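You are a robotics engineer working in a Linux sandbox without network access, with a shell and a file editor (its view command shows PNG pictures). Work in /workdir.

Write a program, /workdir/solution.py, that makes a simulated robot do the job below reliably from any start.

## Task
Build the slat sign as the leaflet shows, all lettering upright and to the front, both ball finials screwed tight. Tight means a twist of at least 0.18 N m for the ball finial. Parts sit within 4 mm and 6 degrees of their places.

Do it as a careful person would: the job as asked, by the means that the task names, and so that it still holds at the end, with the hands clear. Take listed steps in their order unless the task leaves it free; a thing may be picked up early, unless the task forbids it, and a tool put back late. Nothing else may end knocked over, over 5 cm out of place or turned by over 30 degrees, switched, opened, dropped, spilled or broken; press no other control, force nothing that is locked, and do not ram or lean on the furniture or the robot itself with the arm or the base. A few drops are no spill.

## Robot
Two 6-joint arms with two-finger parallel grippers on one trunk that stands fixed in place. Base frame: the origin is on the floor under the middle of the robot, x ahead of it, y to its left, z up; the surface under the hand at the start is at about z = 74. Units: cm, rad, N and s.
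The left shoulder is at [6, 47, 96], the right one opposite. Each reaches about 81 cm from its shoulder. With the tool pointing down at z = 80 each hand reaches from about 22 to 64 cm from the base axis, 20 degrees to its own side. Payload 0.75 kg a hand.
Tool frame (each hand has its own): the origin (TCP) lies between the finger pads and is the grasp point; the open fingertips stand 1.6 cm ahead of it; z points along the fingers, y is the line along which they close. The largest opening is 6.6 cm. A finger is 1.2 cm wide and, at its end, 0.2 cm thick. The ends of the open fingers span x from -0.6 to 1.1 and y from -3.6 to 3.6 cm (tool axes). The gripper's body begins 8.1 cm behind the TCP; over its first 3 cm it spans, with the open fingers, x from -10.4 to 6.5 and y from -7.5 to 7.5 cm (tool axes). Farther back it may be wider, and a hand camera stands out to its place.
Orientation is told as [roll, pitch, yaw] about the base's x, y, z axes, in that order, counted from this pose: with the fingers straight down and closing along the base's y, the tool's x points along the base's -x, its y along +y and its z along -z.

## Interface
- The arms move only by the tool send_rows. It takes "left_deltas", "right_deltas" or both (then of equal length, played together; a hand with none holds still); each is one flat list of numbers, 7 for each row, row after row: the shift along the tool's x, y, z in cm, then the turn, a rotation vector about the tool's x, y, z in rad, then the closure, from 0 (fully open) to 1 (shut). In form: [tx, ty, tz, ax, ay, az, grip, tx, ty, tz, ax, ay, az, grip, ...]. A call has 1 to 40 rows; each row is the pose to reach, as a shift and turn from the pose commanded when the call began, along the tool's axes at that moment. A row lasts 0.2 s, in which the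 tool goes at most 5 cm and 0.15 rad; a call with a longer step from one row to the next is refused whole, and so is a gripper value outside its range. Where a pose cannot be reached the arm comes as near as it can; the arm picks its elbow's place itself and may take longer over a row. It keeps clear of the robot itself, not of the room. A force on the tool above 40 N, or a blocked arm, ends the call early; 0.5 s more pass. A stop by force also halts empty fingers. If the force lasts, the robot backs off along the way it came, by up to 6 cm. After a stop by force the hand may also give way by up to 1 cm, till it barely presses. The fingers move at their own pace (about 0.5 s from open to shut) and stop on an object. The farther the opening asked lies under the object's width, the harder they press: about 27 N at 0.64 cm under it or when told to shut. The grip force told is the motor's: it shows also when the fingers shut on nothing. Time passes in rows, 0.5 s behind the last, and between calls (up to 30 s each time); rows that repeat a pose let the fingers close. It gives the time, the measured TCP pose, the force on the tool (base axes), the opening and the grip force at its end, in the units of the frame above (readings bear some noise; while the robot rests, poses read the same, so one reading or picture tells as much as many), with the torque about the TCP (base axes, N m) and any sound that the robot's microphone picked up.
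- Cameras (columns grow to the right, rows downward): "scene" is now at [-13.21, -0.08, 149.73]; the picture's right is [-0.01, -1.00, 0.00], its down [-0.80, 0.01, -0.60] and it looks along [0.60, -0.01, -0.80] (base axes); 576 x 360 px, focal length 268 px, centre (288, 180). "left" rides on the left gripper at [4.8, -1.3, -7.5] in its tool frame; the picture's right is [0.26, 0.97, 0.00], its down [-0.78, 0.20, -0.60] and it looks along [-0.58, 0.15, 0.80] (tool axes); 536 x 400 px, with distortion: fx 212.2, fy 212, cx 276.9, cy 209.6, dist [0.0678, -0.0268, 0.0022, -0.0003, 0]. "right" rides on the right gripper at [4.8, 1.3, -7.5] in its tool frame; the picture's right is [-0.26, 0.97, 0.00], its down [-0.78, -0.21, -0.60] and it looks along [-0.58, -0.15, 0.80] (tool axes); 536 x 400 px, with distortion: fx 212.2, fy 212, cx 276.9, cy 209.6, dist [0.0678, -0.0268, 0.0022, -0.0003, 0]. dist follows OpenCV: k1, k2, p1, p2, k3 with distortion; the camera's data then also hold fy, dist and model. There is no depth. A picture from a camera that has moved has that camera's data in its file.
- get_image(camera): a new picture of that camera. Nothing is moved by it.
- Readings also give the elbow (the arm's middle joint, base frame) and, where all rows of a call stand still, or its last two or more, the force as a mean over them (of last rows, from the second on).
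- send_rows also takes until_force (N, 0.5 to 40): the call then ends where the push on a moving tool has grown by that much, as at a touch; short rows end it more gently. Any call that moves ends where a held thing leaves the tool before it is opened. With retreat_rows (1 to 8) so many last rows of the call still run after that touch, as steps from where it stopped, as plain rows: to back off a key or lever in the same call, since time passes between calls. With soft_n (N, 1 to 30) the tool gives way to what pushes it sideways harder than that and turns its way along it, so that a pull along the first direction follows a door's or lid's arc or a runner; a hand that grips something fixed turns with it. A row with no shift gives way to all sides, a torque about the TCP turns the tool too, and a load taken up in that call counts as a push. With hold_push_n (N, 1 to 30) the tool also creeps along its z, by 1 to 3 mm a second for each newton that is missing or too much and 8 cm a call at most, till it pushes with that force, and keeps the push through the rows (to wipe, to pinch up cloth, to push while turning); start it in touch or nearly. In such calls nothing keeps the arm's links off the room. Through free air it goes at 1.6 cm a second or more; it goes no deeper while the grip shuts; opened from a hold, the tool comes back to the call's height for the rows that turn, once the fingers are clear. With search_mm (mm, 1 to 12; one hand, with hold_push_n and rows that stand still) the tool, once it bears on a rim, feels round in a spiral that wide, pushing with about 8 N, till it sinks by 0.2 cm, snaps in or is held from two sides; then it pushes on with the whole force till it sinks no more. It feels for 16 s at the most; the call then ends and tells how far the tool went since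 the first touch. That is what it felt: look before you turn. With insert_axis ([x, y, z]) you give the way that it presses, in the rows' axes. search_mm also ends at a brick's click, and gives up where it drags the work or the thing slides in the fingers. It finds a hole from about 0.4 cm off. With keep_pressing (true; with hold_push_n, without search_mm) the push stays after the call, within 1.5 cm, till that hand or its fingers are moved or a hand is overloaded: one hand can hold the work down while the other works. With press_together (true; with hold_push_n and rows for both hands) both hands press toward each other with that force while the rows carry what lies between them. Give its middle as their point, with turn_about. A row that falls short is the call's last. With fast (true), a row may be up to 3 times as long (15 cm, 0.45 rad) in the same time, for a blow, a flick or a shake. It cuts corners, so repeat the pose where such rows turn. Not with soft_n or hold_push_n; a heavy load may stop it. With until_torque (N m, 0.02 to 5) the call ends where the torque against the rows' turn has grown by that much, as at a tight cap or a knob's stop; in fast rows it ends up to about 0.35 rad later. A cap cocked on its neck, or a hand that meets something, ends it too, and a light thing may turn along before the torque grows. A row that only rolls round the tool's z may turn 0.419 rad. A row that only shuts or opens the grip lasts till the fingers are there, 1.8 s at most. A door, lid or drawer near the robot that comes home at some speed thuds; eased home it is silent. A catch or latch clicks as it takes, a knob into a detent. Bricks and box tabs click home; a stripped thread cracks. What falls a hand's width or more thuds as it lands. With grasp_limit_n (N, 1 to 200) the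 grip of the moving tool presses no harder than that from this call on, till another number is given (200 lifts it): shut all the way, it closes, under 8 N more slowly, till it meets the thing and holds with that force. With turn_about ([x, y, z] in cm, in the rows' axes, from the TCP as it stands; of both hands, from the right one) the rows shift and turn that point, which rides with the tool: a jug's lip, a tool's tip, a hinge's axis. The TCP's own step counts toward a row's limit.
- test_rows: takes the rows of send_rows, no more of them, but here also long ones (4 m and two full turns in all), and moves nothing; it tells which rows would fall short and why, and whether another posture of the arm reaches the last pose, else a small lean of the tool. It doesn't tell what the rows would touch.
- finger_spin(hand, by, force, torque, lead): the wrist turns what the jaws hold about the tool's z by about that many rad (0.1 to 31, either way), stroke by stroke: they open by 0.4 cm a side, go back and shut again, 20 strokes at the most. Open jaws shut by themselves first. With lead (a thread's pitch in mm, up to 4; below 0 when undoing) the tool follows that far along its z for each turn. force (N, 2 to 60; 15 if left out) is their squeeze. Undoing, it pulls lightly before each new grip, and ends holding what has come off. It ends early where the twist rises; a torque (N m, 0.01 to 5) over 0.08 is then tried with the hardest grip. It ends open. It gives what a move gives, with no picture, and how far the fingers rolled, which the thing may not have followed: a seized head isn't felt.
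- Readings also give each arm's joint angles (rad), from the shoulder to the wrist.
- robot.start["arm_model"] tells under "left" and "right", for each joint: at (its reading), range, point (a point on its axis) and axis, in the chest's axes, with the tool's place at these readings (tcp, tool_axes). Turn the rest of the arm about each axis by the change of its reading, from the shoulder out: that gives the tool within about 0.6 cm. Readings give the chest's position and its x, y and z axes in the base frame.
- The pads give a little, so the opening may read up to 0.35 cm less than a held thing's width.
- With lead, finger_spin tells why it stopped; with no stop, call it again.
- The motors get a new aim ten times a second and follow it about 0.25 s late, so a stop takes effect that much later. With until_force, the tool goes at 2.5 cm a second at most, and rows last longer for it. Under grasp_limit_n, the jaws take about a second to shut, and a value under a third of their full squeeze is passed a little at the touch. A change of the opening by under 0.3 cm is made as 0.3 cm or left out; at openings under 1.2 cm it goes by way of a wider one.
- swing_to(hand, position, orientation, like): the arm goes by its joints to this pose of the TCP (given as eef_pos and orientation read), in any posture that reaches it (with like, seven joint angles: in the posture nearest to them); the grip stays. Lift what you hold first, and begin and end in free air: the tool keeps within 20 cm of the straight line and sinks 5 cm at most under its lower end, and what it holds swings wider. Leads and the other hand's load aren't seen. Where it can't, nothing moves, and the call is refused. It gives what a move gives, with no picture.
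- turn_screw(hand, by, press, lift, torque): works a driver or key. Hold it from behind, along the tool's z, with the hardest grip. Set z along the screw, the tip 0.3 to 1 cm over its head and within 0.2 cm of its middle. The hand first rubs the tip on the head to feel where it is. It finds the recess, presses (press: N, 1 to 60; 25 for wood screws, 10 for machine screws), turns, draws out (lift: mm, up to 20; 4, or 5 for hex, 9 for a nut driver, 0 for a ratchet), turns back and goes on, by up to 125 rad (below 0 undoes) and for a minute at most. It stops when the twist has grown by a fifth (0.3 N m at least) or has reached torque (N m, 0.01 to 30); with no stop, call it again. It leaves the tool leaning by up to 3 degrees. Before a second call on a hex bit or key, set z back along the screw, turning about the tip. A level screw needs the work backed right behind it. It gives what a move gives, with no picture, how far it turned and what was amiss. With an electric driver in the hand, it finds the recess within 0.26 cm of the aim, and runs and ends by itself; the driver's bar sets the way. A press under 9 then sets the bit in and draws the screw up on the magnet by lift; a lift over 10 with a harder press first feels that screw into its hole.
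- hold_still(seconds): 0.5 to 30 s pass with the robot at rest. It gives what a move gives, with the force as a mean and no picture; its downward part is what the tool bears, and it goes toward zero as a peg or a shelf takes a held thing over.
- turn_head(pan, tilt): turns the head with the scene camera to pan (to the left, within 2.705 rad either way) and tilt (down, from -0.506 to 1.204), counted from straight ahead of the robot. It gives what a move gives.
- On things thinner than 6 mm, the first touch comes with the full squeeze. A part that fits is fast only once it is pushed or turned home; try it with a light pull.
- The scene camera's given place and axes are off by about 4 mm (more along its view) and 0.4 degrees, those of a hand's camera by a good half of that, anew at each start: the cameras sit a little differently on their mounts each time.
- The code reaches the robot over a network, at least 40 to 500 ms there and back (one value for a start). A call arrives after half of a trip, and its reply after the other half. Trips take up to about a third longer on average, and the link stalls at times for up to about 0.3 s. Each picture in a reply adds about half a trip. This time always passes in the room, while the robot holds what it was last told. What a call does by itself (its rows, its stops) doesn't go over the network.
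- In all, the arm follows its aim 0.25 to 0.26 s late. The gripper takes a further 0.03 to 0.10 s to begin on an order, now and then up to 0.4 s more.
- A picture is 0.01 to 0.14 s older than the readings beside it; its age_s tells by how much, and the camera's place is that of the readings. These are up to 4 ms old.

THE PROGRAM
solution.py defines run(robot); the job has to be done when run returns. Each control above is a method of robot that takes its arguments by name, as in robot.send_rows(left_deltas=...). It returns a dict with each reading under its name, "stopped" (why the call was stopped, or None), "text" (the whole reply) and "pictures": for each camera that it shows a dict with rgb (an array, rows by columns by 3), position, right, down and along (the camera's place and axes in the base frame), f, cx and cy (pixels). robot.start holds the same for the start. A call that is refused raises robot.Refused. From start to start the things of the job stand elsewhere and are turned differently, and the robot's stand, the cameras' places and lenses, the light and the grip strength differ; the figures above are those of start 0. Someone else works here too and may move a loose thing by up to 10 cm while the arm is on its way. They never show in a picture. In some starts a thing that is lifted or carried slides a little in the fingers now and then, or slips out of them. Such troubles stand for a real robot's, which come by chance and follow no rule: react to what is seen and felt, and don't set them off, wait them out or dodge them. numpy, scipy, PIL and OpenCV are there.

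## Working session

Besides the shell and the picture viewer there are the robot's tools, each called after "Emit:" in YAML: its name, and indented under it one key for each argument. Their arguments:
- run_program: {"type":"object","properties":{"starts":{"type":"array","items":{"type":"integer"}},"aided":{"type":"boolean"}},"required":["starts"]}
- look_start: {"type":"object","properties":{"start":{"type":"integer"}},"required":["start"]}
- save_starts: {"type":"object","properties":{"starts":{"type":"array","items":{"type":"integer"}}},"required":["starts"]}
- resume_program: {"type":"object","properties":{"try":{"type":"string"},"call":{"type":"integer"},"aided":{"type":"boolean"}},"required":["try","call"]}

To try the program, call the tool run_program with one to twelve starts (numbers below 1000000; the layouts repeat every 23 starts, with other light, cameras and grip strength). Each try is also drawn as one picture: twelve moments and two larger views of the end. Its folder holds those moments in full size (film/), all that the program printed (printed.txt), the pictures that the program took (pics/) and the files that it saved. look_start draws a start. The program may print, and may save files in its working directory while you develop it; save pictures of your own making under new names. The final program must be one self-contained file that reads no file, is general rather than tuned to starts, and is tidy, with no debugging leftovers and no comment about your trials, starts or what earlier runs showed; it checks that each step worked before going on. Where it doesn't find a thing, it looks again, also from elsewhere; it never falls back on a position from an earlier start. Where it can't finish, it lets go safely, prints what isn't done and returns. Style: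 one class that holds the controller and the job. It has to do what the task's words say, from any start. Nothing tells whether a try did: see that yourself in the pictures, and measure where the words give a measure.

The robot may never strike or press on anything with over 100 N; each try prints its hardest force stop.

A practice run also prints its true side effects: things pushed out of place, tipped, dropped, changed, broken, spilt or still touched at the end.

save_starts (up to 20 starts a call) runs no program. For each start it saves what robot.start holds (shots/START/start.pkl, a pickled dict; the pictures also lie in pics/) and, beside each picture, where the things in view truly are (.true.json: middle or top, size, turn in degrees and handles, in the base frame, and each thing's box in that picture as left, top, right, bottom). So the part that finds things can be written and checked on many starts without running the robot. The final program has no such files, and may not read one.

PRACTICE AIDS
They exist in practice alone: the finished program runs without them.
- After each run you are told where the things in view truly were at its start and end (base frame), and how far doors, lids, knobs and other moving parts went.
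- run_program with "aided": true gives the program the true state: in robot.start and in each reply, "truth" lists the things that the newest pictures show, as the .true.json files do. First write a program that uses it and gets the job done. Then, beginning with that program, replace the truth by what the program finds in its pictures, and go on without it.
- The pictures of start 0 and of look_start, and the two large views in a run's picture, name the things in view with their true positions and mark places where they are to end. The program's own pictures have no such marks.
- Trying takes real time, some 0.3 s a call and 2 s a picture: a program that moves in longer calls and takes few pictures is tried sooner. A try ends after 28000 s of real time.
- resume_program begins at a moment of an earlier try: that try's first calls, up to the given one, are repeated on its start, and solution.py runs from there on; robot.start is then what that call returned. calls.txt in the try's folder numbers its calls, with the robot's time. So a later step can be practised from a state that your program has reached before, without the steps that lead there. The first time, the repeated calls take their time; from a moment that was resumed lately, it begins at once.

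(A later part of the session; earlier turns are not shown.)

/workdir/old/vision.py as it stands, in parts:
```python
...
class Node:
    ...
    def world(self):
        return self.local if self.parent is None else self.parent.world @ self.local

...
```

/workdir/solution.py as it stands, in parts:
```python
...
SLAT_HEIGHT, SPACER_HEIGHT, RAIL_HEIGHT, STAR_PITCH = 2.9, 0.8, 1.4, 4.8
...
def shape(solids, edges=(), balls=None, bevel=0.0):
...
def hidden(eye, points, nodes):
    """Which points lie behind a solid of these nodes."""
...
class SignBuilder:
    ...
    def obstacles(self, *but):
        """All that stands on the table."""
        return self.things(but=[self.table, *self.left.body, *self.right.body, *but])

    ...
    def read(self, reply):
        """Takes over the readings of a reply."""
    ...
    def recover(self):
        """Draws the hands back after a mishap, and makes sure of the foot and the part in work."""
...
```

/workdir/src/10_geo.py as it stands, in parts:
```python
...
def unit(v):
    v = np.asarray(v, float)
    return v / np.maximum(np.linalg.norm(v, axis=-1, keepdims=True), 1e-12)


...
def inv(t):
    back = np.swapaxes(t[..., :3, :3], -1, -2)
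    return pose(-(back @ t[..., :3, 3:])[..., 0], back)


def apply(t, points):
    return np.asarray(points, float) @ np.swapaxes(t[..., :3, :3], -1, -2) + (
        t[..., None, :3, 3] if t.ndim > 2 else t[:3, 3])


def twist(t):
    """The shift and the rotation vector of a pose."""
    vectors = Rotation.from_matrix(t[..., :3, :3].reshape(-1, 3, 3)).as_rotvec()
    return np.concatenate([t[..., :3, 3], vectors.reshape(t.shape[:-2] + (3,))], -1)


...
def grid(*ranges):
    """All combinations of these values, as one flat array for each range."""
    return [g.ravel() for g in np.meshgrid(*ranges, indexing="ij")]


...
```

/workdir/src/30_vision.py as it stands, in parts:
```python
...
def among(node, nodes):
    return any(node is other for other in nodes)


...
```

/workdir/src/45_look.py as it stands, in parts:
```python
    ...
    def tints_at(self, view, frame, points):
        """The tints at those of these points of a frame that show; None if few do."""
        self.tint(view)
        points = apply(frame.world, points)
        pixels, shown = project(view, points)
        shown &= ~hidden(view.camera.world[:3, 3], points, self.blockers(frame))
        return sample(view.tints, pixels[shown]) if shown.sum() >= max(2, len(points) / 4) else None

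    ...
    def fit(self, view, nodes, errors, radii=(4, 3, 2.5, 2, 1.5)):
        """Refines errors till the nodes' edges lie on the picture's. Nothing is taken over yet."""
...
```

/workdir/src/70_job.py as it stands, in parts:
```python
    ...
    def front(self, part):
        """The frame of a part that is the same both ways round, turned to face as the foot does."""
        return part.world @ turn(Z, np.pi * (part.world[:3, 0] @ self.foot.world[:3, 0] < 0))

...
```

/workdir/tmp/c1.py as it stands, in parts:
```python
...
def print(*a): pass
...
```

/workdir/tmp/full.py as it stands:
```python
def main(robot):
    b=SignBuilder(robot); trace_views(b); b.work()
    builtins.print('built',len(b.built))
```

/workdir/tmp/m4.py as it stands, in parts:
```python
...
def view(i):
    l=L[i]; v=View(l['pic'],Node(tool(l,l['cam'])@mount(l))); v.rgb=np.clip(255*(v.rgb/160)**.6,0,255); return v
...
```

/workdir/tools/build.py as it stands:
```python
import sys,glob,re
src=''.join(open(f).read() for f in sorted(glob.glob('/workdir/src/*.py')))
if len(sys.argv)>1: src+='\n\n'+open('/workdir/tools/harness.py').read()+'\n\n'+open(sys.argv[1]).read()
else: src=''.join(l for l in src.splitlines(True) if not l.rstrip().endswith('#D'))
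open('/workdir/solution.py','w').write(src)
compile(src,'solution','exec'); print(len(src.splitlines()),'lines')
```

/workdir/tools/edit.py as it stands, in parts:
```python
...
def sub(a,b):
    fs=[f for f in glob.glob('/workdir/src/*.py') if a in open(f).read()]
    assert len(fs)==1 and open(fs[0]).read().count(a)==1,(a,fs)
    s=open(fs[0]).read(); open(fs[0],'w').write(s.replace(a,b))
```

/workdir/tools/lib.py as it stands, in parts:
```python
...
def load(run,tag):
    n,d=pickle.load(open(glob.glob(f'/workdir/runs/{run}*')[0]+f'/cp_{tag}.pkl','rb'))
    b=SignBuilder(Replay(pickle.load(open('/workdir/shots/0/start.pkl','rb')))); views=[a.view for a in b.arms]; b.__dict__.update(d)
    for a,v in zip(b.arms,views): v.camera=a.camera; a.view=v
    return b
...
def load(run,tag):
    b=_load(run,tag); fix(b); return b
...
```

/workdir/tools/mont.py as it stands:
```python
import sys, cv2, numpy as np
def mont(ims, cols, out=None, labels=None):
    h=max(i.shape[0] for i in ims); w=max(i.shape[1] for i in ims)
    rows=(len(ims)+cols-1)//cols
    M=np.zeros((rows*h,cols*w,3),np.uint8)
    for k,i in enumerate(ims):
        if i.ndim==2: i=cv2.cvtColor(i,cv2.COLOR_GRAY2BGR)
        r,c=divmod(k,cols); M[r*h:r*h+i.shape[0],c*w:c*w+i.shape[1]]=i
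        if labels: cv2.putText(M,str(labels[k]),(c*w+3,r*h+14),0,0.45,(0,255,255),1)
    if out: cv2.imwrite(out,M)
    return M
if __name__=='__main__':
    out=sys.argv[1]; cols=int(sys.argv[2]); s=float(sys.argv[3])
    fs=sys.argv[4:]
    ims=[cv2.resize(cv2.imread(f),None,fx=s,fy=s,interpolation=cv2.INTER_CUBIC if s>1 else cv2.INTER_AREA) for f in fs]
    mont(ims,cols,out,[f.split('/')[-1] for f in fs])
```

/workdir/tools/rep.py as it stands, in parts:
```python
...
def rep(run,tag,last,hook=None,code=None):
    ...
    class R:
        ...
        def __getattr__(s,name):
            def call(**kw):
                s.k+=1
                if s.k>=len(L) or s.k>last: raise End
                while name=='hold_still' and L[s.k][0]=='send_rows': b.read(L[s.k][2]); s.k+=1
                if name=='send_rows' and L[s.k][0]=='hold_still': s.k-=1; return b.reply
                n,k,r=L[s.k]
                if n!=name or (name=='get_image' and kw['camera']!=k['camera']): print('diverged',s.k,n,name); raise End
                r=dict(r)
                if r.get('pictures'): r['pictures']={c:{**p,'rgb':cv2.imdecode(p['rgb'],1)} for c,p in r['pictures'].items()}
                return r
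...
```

View /workdir/tmp/m.png

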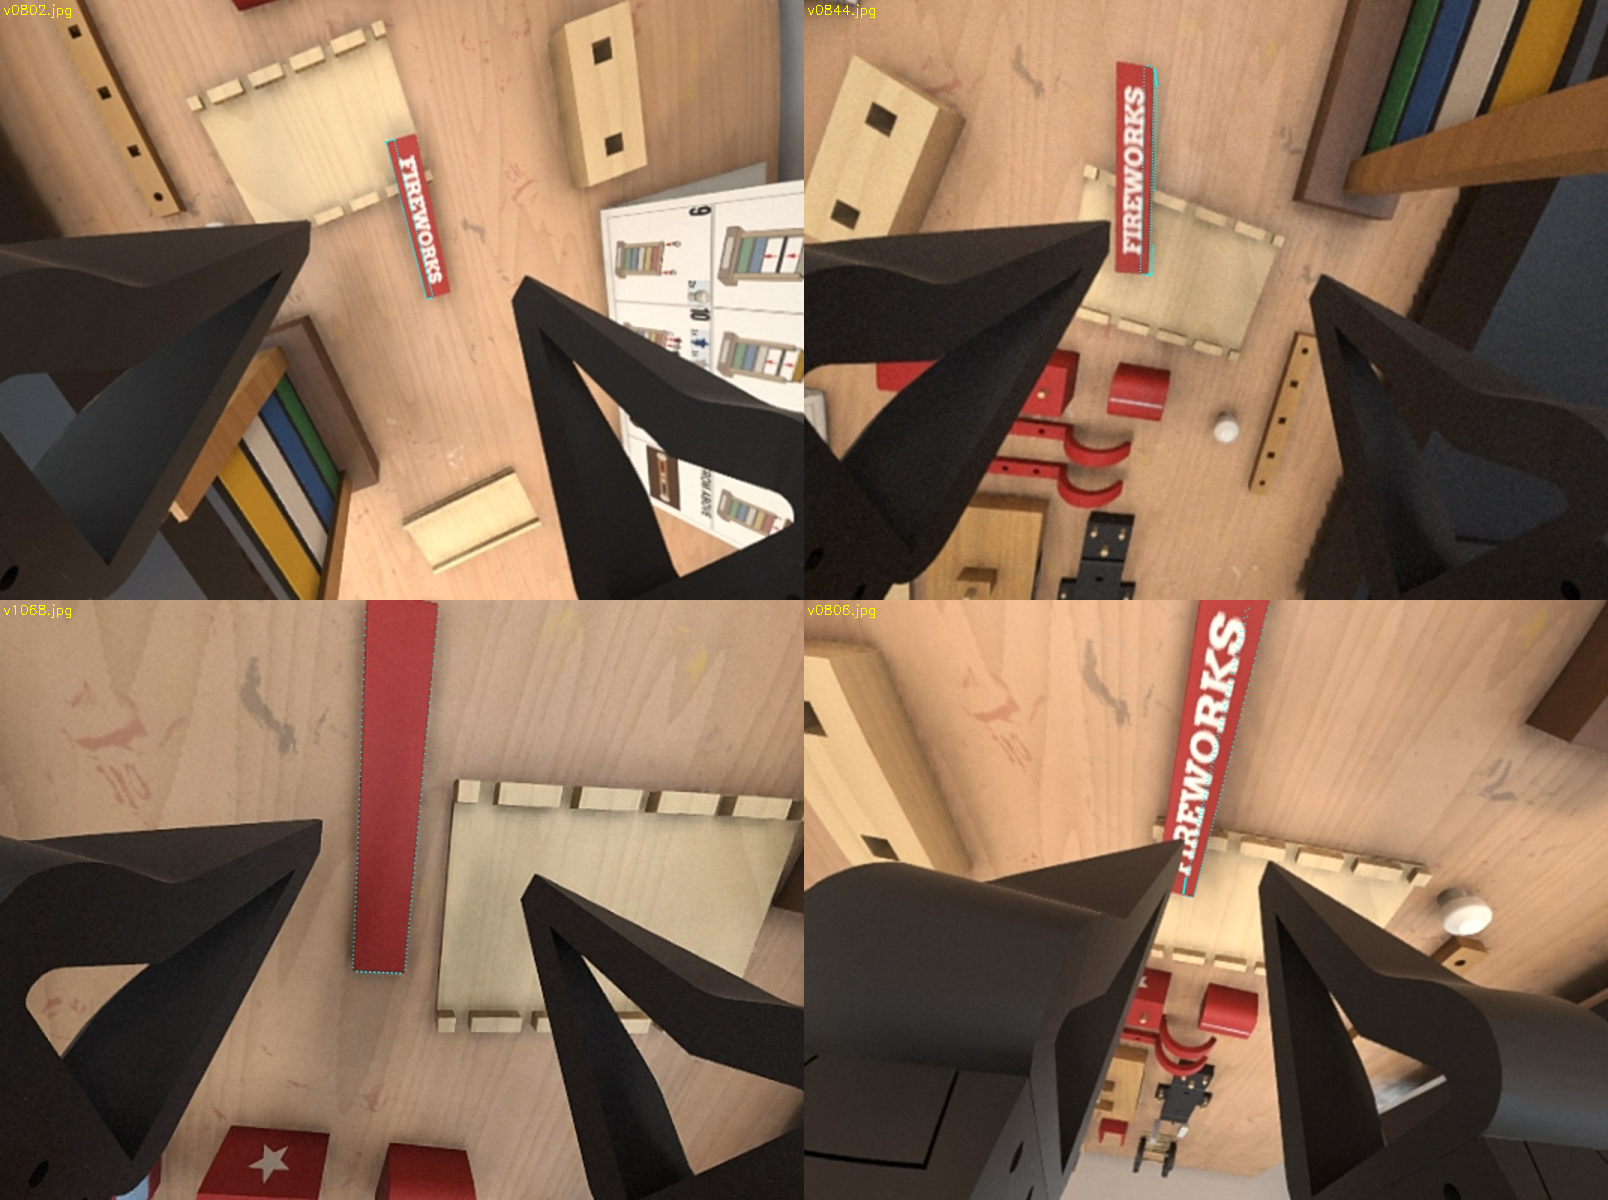

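```bash
cd /workdir && cat > tmp/ed.py <<'E'
import sys; sys.path.insert(0,'/workdir/tools'); from edit import sub
sub('45_look','''    def find(self, view, thing, reach=None, fallen=False):
''','''    def is_reversed(self, view, slat):
        """Tells whether a view shows lettering on a slat's back, or none on its front."""
        sight = unit(apply(inv(slat.world), view.camera.world[:3, 3]))[1]
        face = np.stack(grid(np.linspace(-4, 4, 40), 0.4 * np.sign(sight), [1.1, 1.45, 1.8]), 1)
        tints = self.tints_at(view, slat, face)
        return abs(sight) > 0.5 and tints is not None and (tints[:, 0].std() > 0.08) == (sight > 0)

    def find(self, view, thing, reach=None, fallen=False):
''')
sub('45_look','''                options.append((match + fit.merit - 0.1 * raised, thing.world, raised))
                if fallen: print('   option', match, fit.merit, raised, twist(thing.world)) #D
''','''                doubts = raised + 3 * (among(thing, self.slats) and self.is_reversed(view, thing))
                score = match * (0.3 if fallen else 1) + fit.merit - 0.05 * doubts
                options.append((score, thing.world, raised))
                if fallen: print('   option', match, fit.merit, raised, twist(thing.world), doubts) #D
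''')
E
cat tools/edit.py; python tmp/ed.py; grep -n "option\|sought\|TROUBLE" runs/068_start175/dbg.txt | sed -n 1,40p; python - <<'E'
import pickle,numpy as np
np.set_printoptions(precision=2,suppress=True,linewidth=200)
C=pickle.load(open('/workdir/tmp/opts.pkl','rb'))
for d,n,name,s,opts,t in C:
    o=sorted(opts,key=lambda o:-(.3*o[0]+o[1]-.05*o[2]))
    b=o[0]; r=[x for x in o if np.linalg.norm(x[3][:2]-b[3][:2])>3.5]
    print(d[5:],n,name,'best',b[:3],'| other place',r[0][:3] if r else None)
E
```

```text
import sys,glob
def sub(a,b):
    fs=[f for f in glob.glob('/workdir/src/*.py') if a in open(f).read()]
    assert len(fs)==1 and open(fs[0]).read().count(a)==1,(a,fs)
    s=open(fs[0]).read(); open(fs[0],'w').write(s.replace(a,b))
252:# 615 TROUBLE the spacer slipped out
254:   option 0.951 0.736 True [44.1  -8.1  74.62  0.    0.   -1.54]
255:   option 0.888 0.912 True [36.64  1.54 74.69 -0.11  0.11 -1.53]
256:# 627 sought spacer [36.65  1.54 74.69 -0.11  0.11 -1.53] None
286:# 688 TROUBLE the yellow slat slipped out
288:# 698 sought yellow slat [45.03 27.34 74.48  0.   -0.   -1.52] slat rack
311:# 751 TROUBLE no hand can take the spacer
313:# 761 sought spacer [36.66  1.54 74.69 -0.11  0.11 -1.53] None
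314:# 761 TROUBLE no hand can take the spacer
316:# 771 sought spacer [36.7   1.65 74.69 -0.12  0.12 -1.53] None
317:# 771 TROUBLE no hand can take the spacer
319:# 780 sought spacer [36.69  2.51 74.66 -0.12  0.12 -1.53] None
320:# 780 TROUBLE no hand can take the spacer
322:# 789 sought spacer [36.61  2.47 74.35 -0.14  0.12 -1.53] None
323:# 789 TROUBLE no hand can take the spacer
325:# 799 sought spacer [36.57  2.45 74.23 -0.14  0.13 -1.53] None
326:# 799 TROUBLE no hand can take the spacer
328:# 809 sought spacer [36.56  2.44 74.16 -0.14  0.13 -1.53] None
329:# 809 TROUBLE no hand can take the spacer
331:# 819 sought spacer [36.55  2.44 74.15 -0.14  0.13 -1.53] None
332:# 819 TROUBLE no hand can take the spacer
334:# 829 sought spacer [36.55  2.44 74.13 -0.14  0.13 -1.53] None
335:# 829 TROUBLE no hand can take the spacer
060_start149 114 finial best (0.955, 0.643, False) | other place (0.443, 0.394, True)
060_start149 133 finial best (0.971, 0.702, False) | other place None
060_start149 153 finial best (0.957, 0.673, False) | other place None
060_start149 172 finial best (0.93, 0.623, False) | other place None
060_start149 191 finial best (0.942, 0.634, False) | other place None
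060_start150 428 green slat best (0.778, 0.461, True) | other place None
060_start150 448 green slat best (1.0, 0.47, True) | other place (1.0, 0.432, True)
060_start150 471 green slat best (0.956, 0.779, False) | other place (0.97, 0.728, True)
060_start150 498 green slat best (0.778, 0.47, True) | other place (0.351, 0.347, True)
060_start155 93 finial best (1.0, 0.512, False) | other place (0.423, 0.169, False)
060_start158 437 spacer best (0.761, 0.82, True) | other place None
060_start158 693 spacer best (0.483, 0.855, True) | other place (0.468, 0.347, True)
060_start158 908 cross rail best (0.562, 0.783, False) | other place (0.441, 0.501, False)
060_start159 52 cross rail best (0.699, 0.843, True) | other place (0.553, 0.561, True)
060_start159 120 finial best (0.984, 0.686, False) | other place (0.351, 0.29, True)
064_start163 95 finial best (1.0, 0.787, False) | other place (0.486, 0.138, False)
064_start165 93 finial best (0.989, 0.79, False) | other place (0.579, 0.302, False)
064_start167 1205 finial best (1.0, 0.546, False) | other place (0.465, 0.177, False)
068_start175 627 spacer best (0.888, 0.912, True) | other place (0.951, 0.736, True)
068_start176 770 spacer best (0.822, 0.805, True) | other place None
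068_start176 844 red slat best (0.492, 0.834, True) | other place None
068_start176 1014 red slat best (0.963, 0.908, True) | other place (0.839, 0.746, True)
068_start176 1151 finial best (0.999, 0.557, False) | other place (0.996, 0.448, False)
068_start176 1758 white star best (0.989, 0.76, True) | other place (0.968, 0.501, False)
068_start176 1785 white star best (0.961, 0.758, True) | other place (0.499, 0.506, True)
068_start177 986 finial best (0.95, 0.586, False) | other place (0.955, 0.423, False)
068_start178 1217 finial best (1.0, 0.804, False) | other place (1.0, 0.562, False)
068_start178 1496 red star best (1.0, 0.347, True) | other place (0.502, 0.315, True)
068_start178 1508 red star best (1.0, 0.673, True) | other place (0.506, 0.196, True)
068_start178 1638 red star best (1.0, 0.371, False) | other place (0.876, 0.37, False)
068_start179 93 finial best (0.974, 0.528, False) | other place (0.706, 0.336, True)
068_start179 951 cross rail best (0.678, 0.809, False) | other place (0.428, 0.505, False)
068_start179 1326 finial best (0.972, 0.637, False) | other place None
068_start179 1926 blue star best (1.0, 0.691, True) | other place (0.927, 0.506, True)
068_start179 1940 blue star best (1.0, 0.639, True) | other place (0.933, 0.428, True)
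068_start179 1955 blue star best (1.0, 0.664, True) | other place (0.933, 0.44, True)
068_start179 1969 blue star best (1.0, 0.617, True) | other place (0.933, 0.412, True)
068_start179 1983 blue star best (1.0, 0.688, True) | other place (0.933, 0.491, True)
068_start179 1997 blue star best (1.0, 0.639, True) | other place (0.933, 0.418, True)
068_start179 2012 blue star best (1.0, 0.68, True) | other place (0.933, 0.432, True)
068_start179 2027 blue star best (1.0, 0.652, True) | other place (0.933, 0.422, True)
068_start180 40 cross rail best (0.589, 0.886, True) | other place None
068_start180 1068 red slat best (1.0, 0.85, False) | other place (0.829, 0.393, False)
068_start180 1135 cross rail best (0.847, 0.739, False) | other place (0.46, 0.474, False)
068_start180 1821 white star best (0.999, 0.273, False) | other place (0.764, 0.181, False)
068_start180 1840 white star best (0.987, 0.303, False) | other place (0.495, 0.19, False)
068_start180 1922 blue star best (1.0, 0.502, True) | other place None
068_start181 978 cross rail best (0.748, 0.863, False) | other place (0.476, 0.595, False)
068_start181 1061 finial best (0.938, 0.748, False) | other place None
068_start181 1766 white star best (1.0, 0.388, False) | other place None
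068_start181 1781 white star best (1.0, 0.488, False) | other place (0.523, 0.211, False)
068_start181 1892 blue star best (1.0, 0.659, False) | other place (0.933, 0.514, False)
068_start181 1941 blue star best (1.0, 0.698, False) | other place (0.402, 0.402, False)
068_start182 1222 finial best (0.945, 0.606, False) | other place (0.953, 0.446, False)
068_start182 1497 red star best (1.0, 0.612, True) | other place (0.39, 0.178, True)
068_start183 43 cross rail best (0.678, 0.735, False) | other place (0.502, 0.538, False)
068_start183 802 red slat best (0.608, 0.889, True) | other place None
068_start183 894 red slat best (0.591, 0.927, True) | other place None
068_start183 958 red slat best (0.59, 0.821, False) | other place (0.889, 0.54, False)
068_start184 925 cross rail best (0.718, 0.853, True) | other place (0.519, 0.569, True)
068_start184 1261 finial best (0.996, 0.689, False) | other place (0.988, 0.419, False)
068_start184 1623 white star best (1.0, 0.434, True) | other place (1.0, 0.235, True)
068_start184 1637 white star best (1.0, 0.717, True) | other place None
068_start185 945 cross rail best (0.65, 0.823, False) | other place (0.409, 0.58, False)
068_start185 1280 finial best (0.961, 0.64, False) | other place (0.962, 0.468, False)
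068_start185 1699 red star best (1.0, 0.39, False) | other place (0.907, 0.292, False)
068_start185 1803 red star best (1.0, 0.322, False) | other place None
068_start185 2031 red star best (1.0, 0.411, False) | other place (0.808, 0.452, False)
068_start185 2050 red star best (0.839, 0.437, False) | other place (1.0, 0.378, False)
068_start187 929 cross rail best (0.814, 0.743, False) | other place (0.428, 0.51, False)
068_start187 1268 finial best (0.97, 0.684, False) | other place (0.963, 0.474, False)
068_start187 1563 red star best (1.0, 0.621, False) | other place (0.899, 0.279, False)
068_start187 1678 white star best (0.963, 0.528, True) | other place (0.641, 0.449, True)
068_start187 1706 white star best (0.998, 0.743, True) | other place (0.487, 0.61, True)
068_start187 1735 white star best (0.97, 0.708, False) | other place (0.435, 0.61, True)
068_start187 1869 blue star best (1.0, 0.672, True) | other place (0.447, 0.421, True)Traceback (most recent call last):
  File "/workdir/tmp/ed.py", line 2, in <module>
    sub('45_look','''    def find(self, view, thing, reach=None, fallen=False):
    ~~~^^^^^^^^^^^^^^^^^^^^^^^^^^^^^^^^^^^^^^^^^^^^^^^^^^^^^^^^^^^^^^^^^^^^^^^^
    ''','''    def is_reversed(self, view, slat):
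    ^^^^^^^^^^^^^^^^^^^^^^^^^^^^^^^^^^^^^^^^^^^^^
    ...<6 lines>...
        def find(self, view, thing, reach=None, fallen=False):
        ^^^^^^^^^^^^^^^^^^^^^^^^^^^^^^^^^^^^^^^^^^^^^^^^^^^^^^
    ''')
    ^^^^
TypeError: sub() takes 2 positional arguments but 3 were given
```

```bash
cd /workdir && cat > tmp/ed.py <<'E'
import sys; sys.path.insert(0,'/workdir/tools'); from edit import sub
sub('''    def find(self, view, thing, reach=None, fallen=False):
''','''    def is_reversed(self, view, slat):
        """Tells whether a view shows lettering on a slat's back, or none on its front."""
        sight = unit(apply(inv(slat.world), view.camera.world[:3, 3]))[1]
        face = np.stack(grid(np.linspace(-4, 4, 40), 0.4 * np.sign(sight), [1.1, 1.45, 1.8]), 1)
        tints = self.tints_at(view, slat, face)
        return abs(sight) > 0.5 and tints is not None and (tints[:, 0].std() > 0.08) == (sight > 0)

    def find(self, view, thing, reach=None, fallen=False):
''')
sub('''                options.append((match + fit.merit - 0.1 * raised, thing.world, raised))
''','''                if among(thing, self.slats):
                    match = 0.25 * match - 0.15 * self.is_reversed(view, thing)
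                options.append((match + fit.merit - 0.1 * raised, thing.world, raised))
''')
E
python tmp/ed.py; ls runs/068_start175/v06[12]*; grep -n "def hidden" -A16 src/*.py;  python tools/mont.py tmp/m.png 2 0.75 runs/068_start175/v0627.jpg runs/068_start180/film/11_4133s.png
```

```text
runs/068_start175/v0612.jpg
runs/068_start175/v0627.jpg
src/30_vision.py:40:def hidden(eye, points, nodes):
src/30_vision.py-41-    """Which points lie behind a solid of these nodes."""
src/30_vision.py-42-    out = np.zeros(len(points), bool)
src/30_vision.py-43-    for node in nodes:
src/30_vision.py-44-        back = inv(node.world)
src/30_vision.py-45-        start, form = apply(back, eye), node.shape
src/30_vision.py-46-        rays = apply(back, points) - start
src/30_vision.py-47-        share = np.clip(rays @ (form.middle - start) / (rays * rays).sum(1), 0, 1)
src/30_vision.py-48-        near = ~out & (length(start + share[:, None] * rays - form.middle) < form.radius)
src/30_vision.py-49-        if near.any():
src/30_vision.py-50-            rate = rays[near] @ form.planes[:, :3].T
src/30_vision.py-51-            gap = form.planes[:, :3] @ start + form.planes[:, 3] + 0.01
src/30_vision.py-52-            cross = -gap / np.where(np.abs(rate) < 1e-9, 1e-9, rate)
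src/30_vision.py-53-            firsts = np.cumsum([0] + form.counts[:-1])
src/30_vision.py-54-            enter = np.maximum.reduceat(np.where(rate <= -1e-9, cross, 0), firsts, 1)
src/30_vision.py-55-            leave = np.minimum.reduceat(np.where(rate > -1e-9, cross, 9), firsts, 1)
src/30_vision.py-56-            reach = 1 - 0.03 / length(rays[near])[:, None]
```

View /workdir/tmp/m.png

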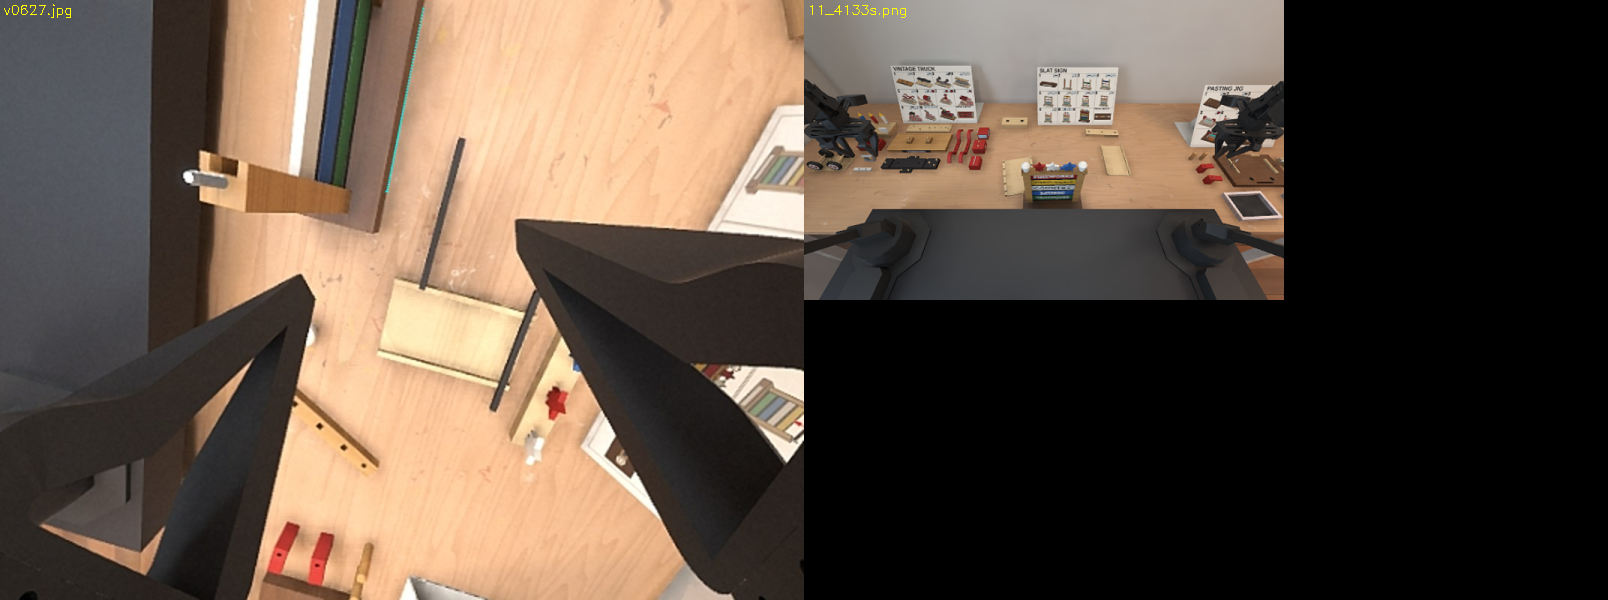

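```bash
cd /workdir && cat > tmp/ed.py <<'E'
import sys; sys.path.insert(0,'/workdir/tools'); from edit import sub
sub('''                options.append((match + fit.merit - 0.1 * raised, thing.world, raised))
                if fallen: print('   option', match, fit.merit, raised, twist(thing.world)) #D
''','''                if fallen:
                    points = apply(thing.world, thing.shape.balls[:, :3])
                    others = self.obstacles(self.surroundings, *outlined)
                    match -= 0.3 * hidden(view.camera.world[:3, 3], points, others).mean()
                options.append((match + fit.merit - 0.1 * raised, thing.world, raised))
                if fallen: print('   option', match, fit.merit, raised, twist(thing.world)) #D
''')
E
python tmp/ed.py; python tools/build.py tmp/full.py; cp solution.py tmp/sol_h.py; cat > tmp/r1.py <<'E'
import sys; sys.path.insert(0,'/workdir/tools')
from rep import *
def hook(b,G,r):
    b.assemble=lambda: b.recover()
    inner=b.is_reversed
    def isr(view,slat):
        np=G['np']; sight=G['unit'](G['apply'](G['inv'](slat.world), view.camera.world[:3, 3]))[1]
        t=b.tints_at(view,slat,np.stack(G['grid'](np.linspace(-4, 4, 40), 0.4 * np.sign(sight), [1.1, 1.45, 1.8]), 1))
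        print('  sight',round(sight,2),None if t is None else t[:,0].std().round(3),end=' ')
        return inner(view,slat)
    b.is_reversed=isr
for a in sys.argv[1:]:
    run,tag,last=a.split(','); print('=====',a); rep(run,tag,int(last),hook,'/workdir/tmp/sol_h.py')
E
grep -n TROUBLE runs/068_start176/dbg.txt runs/068_start180/dbg.txt | grep "slat slipped"; python tmp/r1.py 068_start175,trouble615,627 068_start183,trouble791,802 | cut -c1-150
```

```text
2450 lines
runs/068_start176/dbg.txt:347:# 834 TROUBLE the red slat slipped out
runs/068_start180/dbg.txt:452:# 1052 TROUBLE the red slat slipped out
===== 068_start175,trouble615,627
   option 0.9352566951199581 0.7358933371967539 True [44.1  -8.1  74.62  0.    0.   -1.54]
   option 0.588369083404541 0.9119350375140337 True [36.64  1.54 74.69 -0.11  0.11 -1.53]
# 627 sought spacer [44.1  -8.11 74.66  0.   -0.   -1.54] None
===== 068_start183,trouble791,802
  sight -0.01 0.059    option 0.24473684210526317 0.7259935128285656 True [50.66 18.02 73.75  0.22  0.11 -1.58]
  sight 0.0 0.15    option 0.2252544232104954 0.6782264483305934 True [50.63 18.36 74.44  0.05 -0.06 -1.6 ]
  sight -0.0 0.056    option 0.21695906598316997 0.5205474739175017 True [50.6  17.4  74.41  0.05 -0.05 -1.6 ]
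  sight -0.98 0.151    option 0.15209110081195815 0.8871062424647245 True [50.18 17.64 75.48 -1.09  1.26 -1.14]
  sight -0.99 0.151    option 0.1162656247615813 0.8725029152825285 True [50.2  17.66 75.26 -1.12  1.26 -1.16]
  sight -0.99 0.151    option 0.11505247652530658 0.8682280656728966 True [50.22 17.72 75.11 -1.16  1.25 -1.19]
  sight 0.98 0.151    option 0.002091100811958152 0.8891169417761391 True [53.07 17.57 75.47  1.3  -1.18 -1.3 ]
  sight 0.98 0.15    option -0.0337343752384187 0.8724898083048025 True [53.1  17.61 75.26  1.27 -1.19 -1.29]
  sight 0.99 0.15    option -0.03494752347469342 0.8661497521125956 True [53.12 17.65 75.12  1.24 -1.2  -1.27]
  sight -0.75 0.166    option 0.1924921423196794 0.5737110808123649 True [50.44 18.36 75.1  -0.61  0.63 -1.51]
  sight -0.75 0.169    option 0.1624266952276231 0.5671637169168143 True [50.42 17.61 74.91 -0.54  0.71 -1.46]
  sight -0.74 0.17    option 0.15225136280059826 0.6185174319953941 True [50.4  17.6  75.17 -0.5   0.72 -1.44]
  sight 0.52 0.169    option 0.042492142319679405 0.7930577040797288 True [52.18 18.26 75.14  0.5  -0.53 -1.54]
  sight 0.53 0.171    option 0.012426695227623102 0.7018653354263235 True [52.2  17.64 74.83  0.61 -0.46 -1.56]
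  sight 0.53 0.169    option 0.002251362800598261 0.7506310743319523 True [52.2  18.24 75.03  0.51 -0.55 -1.54]
```

```bash
cd /workdir && (python tmp/r1.py 068_start176,trouble834,844 068_start180,trouble1052,1068 | cut -c1-150 | awk '{ if ($0 ~ /option/) {printf "%s %s %s %.2f %.2f %s ", $1,$2,$3,$5,$6,$7; for(i=8;i<=NF;i++) printf "%s ", $i; print ""} else print}' | awk '!/sight/ || $4+$5>0.85' ) & cat > /workdir/tmp/r2.py <<'E'
import sys,collections; sys.path.insert(0,'/workdir/tools')
from rep import *
import io,contextlib
S=collections.defaultdict(list)
def hook(b,G,r):
    inner=b.observe
    def obs(view,nodes,*a,**k):
        out=inner(view,nodes,*a,**k)
        for slat in b.slats:
            sight=G['unit'](G['apply'](G['inv'](slat.world), view.camera.world[:3, 3]))[1]
            t=b.tints_at(view,slat,np.stack(G['grid'](np.linspace(-4, 4, 40), 0.4 * np.sign(sight), [1.1, 1.45, 1.8]), 1))
            if t is not None and abs(sight)>.5: S[slat.name,'front' if sight<0 else 'back'].append(t[:,0].std())
        return out
    b.observe=obs
for a in sys.argv[1:]:
    run,tag,last=a.split(',')
    with contextlib.redirect_stdout(io.StringIO()): rep(run,tag,int(last),hook)
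for k in sorted(S): print(k,len(S[k]),np.percentile(S[k],[0,10,50,90,100]).round(3).tolist())
E
cd /workdir; grep "checkpoint \(10\|12\) " runs/064_start16[345]/dbg.txt; wait
```

```text
runs/064_start163/dbg.txt:== checkpoint 10 call 800 cpu 184 MB 322
runs/064_start163/dbg.txt:== checkpoint 12 call 901 cpu 201 MB 322
runs/064_start164/dbg.txt:== checkpoint 10 call 773 cpu 165 MB 329
runs/064_start164/dbg.txt:== checkpoint 12 call 873 cpu 183 MB 329
runs/064_start165/dbg.txt:== checkpoint 10 call 725 cpu 170 MB 336
runs/064_start165/dbg.txt:== checkpoint 12 call 826 cpu 186 MB 336
===== 068_start176,trouble834,844
sight -0.09 0.067 0.23 0.67 True [47.08 11. 73.5 0.14 0.13 -1.41] 
sight -0.97 0.172 0.12 0.83 True [46.85 10.57 75.56 -1.18 1.14 -1.01] 
sight -0.98 0.171 0.10 0.85 True [46.88 10.61 75.48 -1.19 1.15 -1.02] 
sight -0.99 0.166 0.08 0.80 True [46.93 11. 75.11 -1.28 1.09 -1.15] 
sight -0.95 0.173 0.18 0.67 True [47.05 10.63 75.2 -0.92 0.93 -1.15] 
===== 068_start180,trouble1052,1068
sight -0.97 0.022 0.01 0.85 False [49.97 8.34 74.4 -1.28 1.1 -1.1 ] 
sight 0.95 0.021 0.16 0.85 False [52.83 8.77 74.4 1.28 -1.1 -1.1 ] 
sight 0.95 0.021 0.13 0.85 False [52.83 8.77 74.4 1.28 -1.1 -1.1 ] 
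sight -1.0 0.091 0.25 0.85 False [49.93 8.39 74.4 -1.28 1.1 -1.1 ] 
sight -1.0 0.09 0.21 0.84 False [49.93 8.39 74.4 -1.28 1.1 -1.1 ] 
sight -1.0 0.09 0.20 0.84 False [49.93 8.39 74.4 -1.28 1.1 -1.1 ] 
sight 1.0 0.09 0.10 0.85 False [52.79 8.81 74.4 1.28 -1.1 -1.1 ] 
sight 1.0 0.091 0.06 0.83 False [52.8 8.81 74.4 1.28 -1.1 -1.1 ] 
sight 1.0 0.091 0.05 0.84 False [52.8 8.81 74.4 1.28 -1.1 -1.1 ] 
# 1068 sought red slat [49.93  8.37 74.4  -1.28  1.1  -1.1 ] None
```

```bash
cd /workdir && sed -i "s/np.linspace(-4, 4, 40), 0.4 \* np.sign(sight), \[1.1, 1.45, 1.8\]/np.linspace(-4, 4, 21), 0.4 * np.sign(sight), 1.45/; s/append(t\[:,0\].std())/append(np.median(np.abs(np.diff(t[:,0]))))/" tmp/r2.py && (python tmp/r2.py 064_start163,10,960 064_start167,2,420 > tmp/a.txt & python tmp/r2.py 064_start165,10,900 064_start168,2,420 > tmp/b.txt; wait; cat tmp/a.txt; echo; cat tmp/b.txt)
```

```text
('blue slat', 'back') 2 [0.009, 0.01, 0.014, 0.018, 0.019]
('green slat', 'front') 6 [0.154, 0.158, 0.192, 0.231, 0.238]
('red slat', 'front') 4 [0.166, 0.187, 0.271, 0.334, 0.346]
('white slat', 'front') 7 [0.076, 0.099, 0.133, 0.282, 0.352]
('yellow slat', 'front') 2 [0.071, 0.081, 0.12, 0.16, 0.17]

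('blue slat', 'back') 2 [0.015, 0.015, 0.017, 0.018, 0.019]
('blue slat', 'front') 2 [0.285, 0.292, 0.316, 0.341, 0.347]
('green slat', 'front') 8 [0.26, 0.309, 0.361, 0.528, 0.75]
('red slat', 'front') 13 [0.066, 0.081, 0.117, 0.333, 0.592]
('white slat', 'front') 10 [0.071, 0.071, 0.203, 0.453, 0.91]
('yellow slat', 'front') 3 [0.065, 0.115, 0.316, 0.416, 0.441]
```

```bash
cd /workdir && cat > tmp/ed.py <<'E'
import sys; sys.path.insert(0,'/workdir/tools'); from edit import sub
sub('''        face = np.stack(grid(np.linspace(-4, 4, 40), 0.4 * np.sign(sight), [1.1, 1.45, 1.8]), 1)
        tints = self.tints_at(view, slat, face)
        return abs(sight) > 0.5 and tints is not None and (tints[:, 0].std() > 0.08) == (sight > 0)
''','''        line = np.stack(grid(np.linspace(-4, 4, 21), 0.4 * np.sign(sight), SLAT_HEIGHT / 2), 1)
        tints = self.tints_at(view, slat, line)
        return (abs(sight) > 0.5 and tints is not None
                and (np.median(np.abs(np.diff(tints[:, 0]))) > 0.04) == (sight > 0))
''')
E
python tmp/ed.py; python tools/build.py tmp/full.py; cp solution.py tmp/sol_h.py; sed -i "s/np.linspace(-4, 4, 40), 0.4 \* np.sign(sight), \[1.1, 1.45, 1.8\]/np.linspace(-4, 4, 21), 0.4 * np.sign(sight), 1.45/; s/t\[:,0\].std().round(3)/np.median(np.abs(np.diff(t[:,0]))).round(3)/" tmp/r1.py;  python tmp/r1.py 068_start176,trouble834,844 068_start180,trouble1052,1068 068_start183,trouble791,802 | cut -c1-150 | awk '{ if ($0 ~ /option/) {printf "%s %s %s %.2f %.2f %s ", $1,$2,$3,$5,$6,$7; for(i=8;i<=NF;i++) printf "%s ", $i; print ""} else print}' | awk '!/sight/ || $4+$5>0.85'; cat tools/multi.py; cat tmp/drop.py
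```

```text
2451 lines
===== 068_start176,trouble834,844
sight -0.09 0.03 0.23 0.67 True [47.08 11. 73.5 0.14 0.13 -1.41] 
sight -0.97 0.188 0.12 0.83 True [46.85 10.57 75.56 -1.18 1.14 -1.01] 
sight -0.98 0.163 0.10 0.85 True [46.88 10.61 75.48 -1.19 1.15 -1.02] 
sight -0.99 0.191 0.08 0.80 True [46.93 11. 75.11 -1.28 1.09 -1.15] 
sight -0.95 0.19 0.18 0.67 True [47.05 10.63 75.2 -0.92 0.93 -1.15] 
===== 068_start180,trouble1052,1068
sight -0.97 0.009 0.01 0.85 False [49.97 8.34 74.4 -1.28 1.1 -1.1 ] 
sight 0.95 0.009 0.16 0.85 False [52.83 8.77 74.4 1.28 -1.1 -1.1 ] 
sight 0.95 0.009 0.13 0.85 False [52.83 8.77 74.4 1.28 -1.1 -1.1 ] 
sight -1.0 0.02 0.10 0.85 False [49.93 8.39 74.4 -1.28 1.1 -1.1 ] 
sight -1.0 0.02 0.06 0.84 False [49.93 8.39 74.4 -1.28 1.1 -1.1 ] 
sight -1.0 0.021 0.05 0.84 False [49.93 8.39 74.4 -1.28 1.1 -1.1 ] 
sight 1.0 0.02 0.25 0.85 False [52.79 8.81 74.4 1.28 -1.1 -1.1 ] 
sight 1.0 0.02 0.21 0.83 False [52.8 8.81 74.4 1.28 -1.1 -1.1 ] 
sight 1.0 0.021 0.20 0.84 False [52.8 8.81 74.4 1.28 -1.1 -1.1 ] 
# 1068 sought red slat [52.8   8.79 74.4   1.28 -1.1  -1.1 ] None
===== 068_start183,trouble791,802
sight -0.01 0.009 0.24 0.73 True [50.66 18.02 73.75 0.22 0.11 -1.58] 
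sight 0.0 0.104 0.23 0.68 True [50.63 18.36 74.44 0.05 -0.06 -1.6 ] 
sight -0.98 0.151 0.15 0.89 True [50.18 17.64 75.48 -1.09 1.26 -1.14] 
sight -0.99 0.182 0.12 0.87 True [50.2 17.66 75.26 -1.12 1.26 -1.16] 
sight -0.99 0.151 0.12 0.87 True [50.22 17.72 75.11 -1.16 1.25 -1.19] 
sight 0.98 0.166 0.00 0.89 True [53.07 17.57 75.47 1.3 -1.18 -1.3 ] 
"""multi.py  'RUN|TAG|stmts' ... -> builds a solution.py that resumes each of them, told apart by the clock"""
import sys,pickle,subprocess,glob,os
out='def main(robot):\n    t=robot.start["clock"]; k=min(CASES,key=lambda c:abs(c[0]-t)); print("case",k[1:3],t-k[0])\n    b=load(robot,k[1],k[2]); trace_views(b); exec(k[3],{**globals(),"b":b,"robot":robot}); builtins.print("built",len(b.built))\nCASES=[\n'
for a in sys.argv[1:]:
    run,tag,st=a.split('|',2); n,_=pickle.load(open(f'/workdir/runs/{run}/cp_{tag}.pkl','rb'))
    L=pickle.load(open(f'/workdir/runs/{run}/log.pkl','rb'))
    base=n if False else max(pickle.load(open(f,'rb'))[0] for f in glob.glob(f'/workdir/runs/{run}/cp_*.pkl'))
    last=[l for l in open(f'/workdir/runs/{run}/dbg.txt',errors='ignore') if l.startswith('calls')]
    off=int(last[-1].split()[1])-(len(L)-1)
    t=next(e[2]['clock'] for e in L[:n-off+1][::-1] if isinstance(e[2],dict) and 'clock' in e[2])
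    out+=f'  ({t},{run!r},{tag!r},{st!r}),\n'; print(run,'call',n,'clock',t)
open('/workdir/tmp/xr.py','w').write(out+']\n'); subprocess.run(['python','tools/build.py','tmp/xr.py'],cwd='/workdir',stdout=subprocess.DEVNULL)
def inject(b,plan):
    inner=b.send_rows; st={'n':0}
    def send_rows(arm,steps):
        key=len(b.built)
        if arm.held and key in plan and np.abs(steps).max()>0.5:
            call,row=plan[key]
            if st['n']>=call:
                del plan[key]; st['n']=0
                inner(arm,steps[:row]); part,arm.held=arm.held,None
                print('#',b.robot.n(),'DROP',part.name,call,row,xyt(part.world))
                b.grip(arm,arm.hold.width+0.5); arm.held=part; b.grip(arm,0)
                return False
            st['n']+=1
        return inner(arm,steps)
    b.send_rows=send_rows
def main(robot):
    b=SignBuilder(robot); trace_views(b)
    rng=np.random.default_rng(int(abs(sum(robot.start['left_eef_pos']))*1000)+int(np.asarray(robot.start['pictures']['scene']['rgb']).sum()))
    keys=[2*rng.integers(3,6),1+2*rng.integers(4,6),12,rng.integers(13,15),15,16,17]
    keep=rng.random(7)<[0.6,0.6,0.5,0.9,0.5,0.7,1]
    plan={int(k):((0,rng.integers(3,7)) if rng.random()<0.35 else (1,rng.integers(2,10))) for k,x in zip(keys,keep) if x}
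    print('drops',plan); inject(b,plan); b.work()
    builtins.print('built',len(b.built))
```

```bash
cd /workdir && cp -r src old/src_069 && python tools/build.py; awk 'length>100' solution.py; grep -n -i "print\|open(\|truth\|start [0-9]\|trial\|debug\|pickle\|#D" solution.py; python - <<'E'
import ast,re
s=open('/workdir/solution.py').read(); t=ast.parse(s)
names=[n.name for n in ast.walk(t) if isinstance(n,(ast.FunctionDef,ast.ClassDef))]+[x.id for n in t.body if isinstance(n,ast.Assign) for x in ast.walk(n.targets[0]) if isinstance(x,ast.Name)]
print('unused',[n for n in names if len(re.findall(r'\b'+n+r'\b',s))<2])
for f in ast.walk(t):
    if isinstance(f,ast.FunctionDef):
        st={x.id for x in ast.walk(f) if isinstance(x,ast.Name) and isinstance(x.ctx,ast.Store)}; ld={x.id for x in ast.walk(f) if isinstance(x,ast.Name) and isinstance(x.ctx,ast.Load)}
        u=st-ld-{'_'}
        if u: print(f.name,u)
import builtins
defined={x.id for x in ast.walk(t) if isinstance(x,ast.Name) and isinstance(x.ctx,ast.Store)}|set(names)|{a.arg for a in ast.walk(t) if isinstance(a,ast.arg)}|{(a.asname or a.name) for n in ast.walk(t) if isinstance(n,(ast.Import,ast.ImportFrom)) for a in n.names}|set(dir(builtins))
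print('undefined',{x.id for x in ast.walk(t) if isinstance(x,ast.Name)}-defined)
print([n.name for n in t.body if isinstance(n,ast.ClassDef)])
E
grep -n "def is_reversed" -A42 solution.py
```

```text
2334 lines
2322:            print("The sign is built.")
2325:            print(f"The sign is not finished: {error}. Still to be done: {', '.join(left)}.")
2330:                print(f"On leaving the work: {error}.")
unused ['run', '__init__']
undefined {'error'}
['SignBuilder']
1157:    def is_reversed(self, view, slat):
1158-        """Tells whether a view shows lettering on a slat's back, or none on its front."""
1159-        sight = unit(apply(inv(slat.world), view.camera.world[:3, 3]))[1]
1160-        line = np.stack(grid(np.linspace(-4, 4, 21), 0.4 * np.sign(sight), SLAT_HEIGHT / 2), 1)
1161-        tints = self.tints_at(view, slat, line)
1162-        return (abs(sight) > 0.5 and tints is not None
1163-                and (np.median(np.abs(np.diff(tints[:, 0]))) > 0.04) == (sight > 0))
1164-
1165-    def find(self, view, thing, reach=None, fallen=False):
1166-        """Searches a view for a thing on the table: all over, or this far round its last place."""
1167-        outlined = [member for member in [thing] + self.children(thing) if len(member.shape.edges)]
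1168-        before, cov, options = vars(thing).copy(), self.cov, []
1169-        for match, place, raised in list(self.candidates(view, thing, reach, fallen)):
1170-            self.cov = np.zeros_like(cov)
1171-            self.lay(thing, place, 0.9, raised)
1172-            fit = self.best_fit(view, outlined)
1173-            if fit and fit.shown.sum() > 8:
1174-                self.refresh(fit.errors)
1175-                if among(thing, self.slats):
1176-                    match = 0.25 * match - 0.15 * self.is_reversed(view, thing)
1177-                if fallen:
1178-                    points = apply(thing.world, thing.shape.balls[:, :3])
1179-                    others = self.obstacles(self.surroundings, *outlined)
1180-                    match -= 0.3 * hidden(view.camera.world[:3, 3], points, others).mean()
1181-                options.append((match + fit.merit - 0.1 * raised, thing.world, raised))
1182-        self.cov = cov.copy()
1183-        if options:
1184-            _, place, raised = max(options, key=lambda option: option[0])
1185-            self.lay(thing, place, 4, raised)
1186-            if self.observe(view, outlined, search=False):
1187-                return True
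1188-        vars(thing).update(before)
1189-        self.cov = cov
1190-        self.refresh()
1191-        return False
1192-
1193-    def lay(self, thing, place, sigma, raised=False):
1194-        """Takes a thing to rest near this place: on the table, or on whatever lies there."""
1195-        if not raised:
1196-            stance = thing.stances[(thing.stances[:, 2, :3] @ place[2, :3]).argmax()]
1197-            floor = place @ inv(stance)
1198-            place = upright(*floor[:2, 3], TABLE, yaw_of(floor)) @ stance
1199-        self.put(thing, place, [0, 0, 0, 0.001, 0.0005, 0])
```

```bash
cd /workdir && cat > tmp/r3.py <<'E'
import sys,re,io,contextlib; sys.path.insert(0,'/workdir/tools')
from rep import *
C=pickle.load(open('/workdir/tmp/opts.pkl','rb'))
def hook(b,G,r): b.assemble=lambda: b.recover()
for d,n,name,s,opts,t in [c for c in C if '060_' not in c[0] and 'star' not in c[2] and 'slat' not in c[2]][int(sys.argv[1])::2]:
    tr=[int(x) for x in re.findall(r'# (\d+) TROUBLE',open('/workdir/'+d+'/dbg.txt').read()) if int(x)<n][-1]
    f=io.StringIO()
    with contextlib.redirect_stdout(f):
        try: rep(d[5:],f'trouble{tr}',n,hook,'/workdir/tmp/sol_h.py')
        except Exception as e: print('ERR',repr(e))
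    print(d[5:],n,name,s.round(1).tolist(),'->',[l[:80] for l in f.getvalue().split('\n') if 'sought' in l or 'diverged' in l or 'ERR' in l],flush=True)
E
timeout 500 python tmp/r3.py 0 > tmp/a.txt & timeout 500 python tmp/r3.py 1 > tmp/b.txt; wait; cat tmp/a.txt tmp/b.txt
```

```text
064_start163 95 finial [30.3, -1.1, 74.0, 0.0, 0.0, -0.0] -> ['# 95 sought finial [30.27 -1.06 74.    0.    0.   -0.  ] None']
064_start167 1205 finial [53.0, -22.8, 74.0, -0.0, -0.0, 0.0] -> ['# 1205 sought finial [ 52.97 -22.83  74.    -0.    -0.     0.  ] None']
068_start176 770 spacer [37.0, -25.9, 75.1, 0.0, 0.0, -1.8] -> ['# 770 sought spacer [ 36.95 -25.93  75.14   0.01   0.01  -1.77] None']
068_start177 986 finial [49.9, 29.3, 74.8, 1.1, -0.8, -1.0] -> ['# 986 sought finial [49.89 29.31 74.78  1.1  -0.78 -1.05] None']
068_start179 93 finial [53.7, -4.6, 74.0, 0.0, -0.0, -0.0] -> ['# 93 sought finial [53.72 -4.61 74.    0.   -0.   -0.  ] None']
068_start179 1326 finial [43.4, -47.9, 77.2, -3.1, 0.0, 0.0] -> ['# 1326 sought finial [ 43.39 -47.87  77.2   -3.14   0.01   0.  ] None']
068_start180 1135 cross rail [29.9, -36.2, 74.0, -0.0, 0.0, 1.5] -> ['# 1135 sought cross rail [ 29.91 -36.16  74.    -0.     0.     1.46] None']
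068_start181 1061 finial [39.4, 31.0, 74.0, 0.0, -0.0, 0.0] -> ['# 1061 sought finial [39.37 30.97 74.    0.   -0.    0.  ] None']
068_start183 43 cross rail [32.9, 9.2, 74.0, 0.0, -0.0, -1.6] -> ['# 43 sought cross rail [32.86  9.18 74.    0.   -0.   -1.61] None']
068_start184 1261 finial [41.6, -41.6, 76.7, 0.9, -2.5, -1.1] -> ['# 1261 sought finial [ 41.61 -41.56  76.68   0.91  -2.48  -1.1 ] None']
068_start185 1280 finial [39.1, -28.4, 74.8, 0.5, -1.5, -2.0] -> ['# 1280 sought finial [ 39.08 -28.42  74.78   0.54  -1.51  -2.04] None']
068_start187 1268 finial [40.0, -43.8, 74.8, 0.5, 1.5, 2.1] -> ['# 1268 sought finial [ 40.04 -43.82  74.78   0.5    1.54   2.08] None']
064_start165 93 finial [42.3, -1.5, 74.0, 0.0, 0.0, 0.0] -> ['# 93 sought finial [42.27 -1.47 74.    0.    0.    0.  ] None']
068_start175 627 spacer [36.6, 1.5, 74.7, -0.1, 0.1, -1.5] -> ['# 627 sought spacer [44.1  -8.11 74.66  0.   -0.   -1.54] None']
068_start176 1151 finial [21.7, 30.5, 75.3, 1.2, 1.3, 1.3] -> ['# 1151 sought finial [21.68 30.5  75.3   1.17  1.26  1.26] None']
068_start178 1217 finial [20.4, -28.9, 74.8, 0.8, 1.2, 1.6] -> ['# 1217 sought finial [ 20.45 -28.9   74.78   0.82   1.22   1.65] None']
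068_start179 951 cross rail [31.5, -38.1, 74.0, 0.0, -0.0, 2.1] -> ['# 951 sought cross rail [ 31.53 -38.14  74.     0.    -0.     2.1 ] None']
068_start180 40 cross rail [27.2, -19.4, 74.0, -0.0, -0.0, -3.0] -> ['# 40 sought cross rail [ 27.15 -19.43  74.03  -0.02  -0.01  -2.97] None']
068_start181 978 cross rail [33.8, -43.9, 74.0, 0.0, -0.0, 2.7] -> ['# 978 sought cross rail [ 33.77 -43.86  74.     0.    -0.     2.66] None']
068_start182 1222 finial [35.3, -40.2, 74.8, 1.3, 0.2, 0.3] -> ['# 1222 sought finial [ 35.32 -40.23  74.78   1.26   0.19   0.26] None']
068_start184 925 cross rail [32.2, -26.1, 74.2, -0.0, -0.0, 2.2] -> ['# 925 sought cross rail [ 32.16 -26.14  74.22  -0.04  -0.01   2.2 ] None']
068_start185 945 cross rail [32.1, -39.8, 74.0, 0.0, 0.0, 1.6] -> ['# 945 sought cross rail [ 32.12 -39.76  74.     0.     0.     1.58] None']
068_start187 929 cross rail [35.9, -38.3, 74.0, 0.0, -0.0, 0.0] -> ['# 929 sought cross rail [ 35.91 -38.28  74.     0.    -0.     0.04] None']
```

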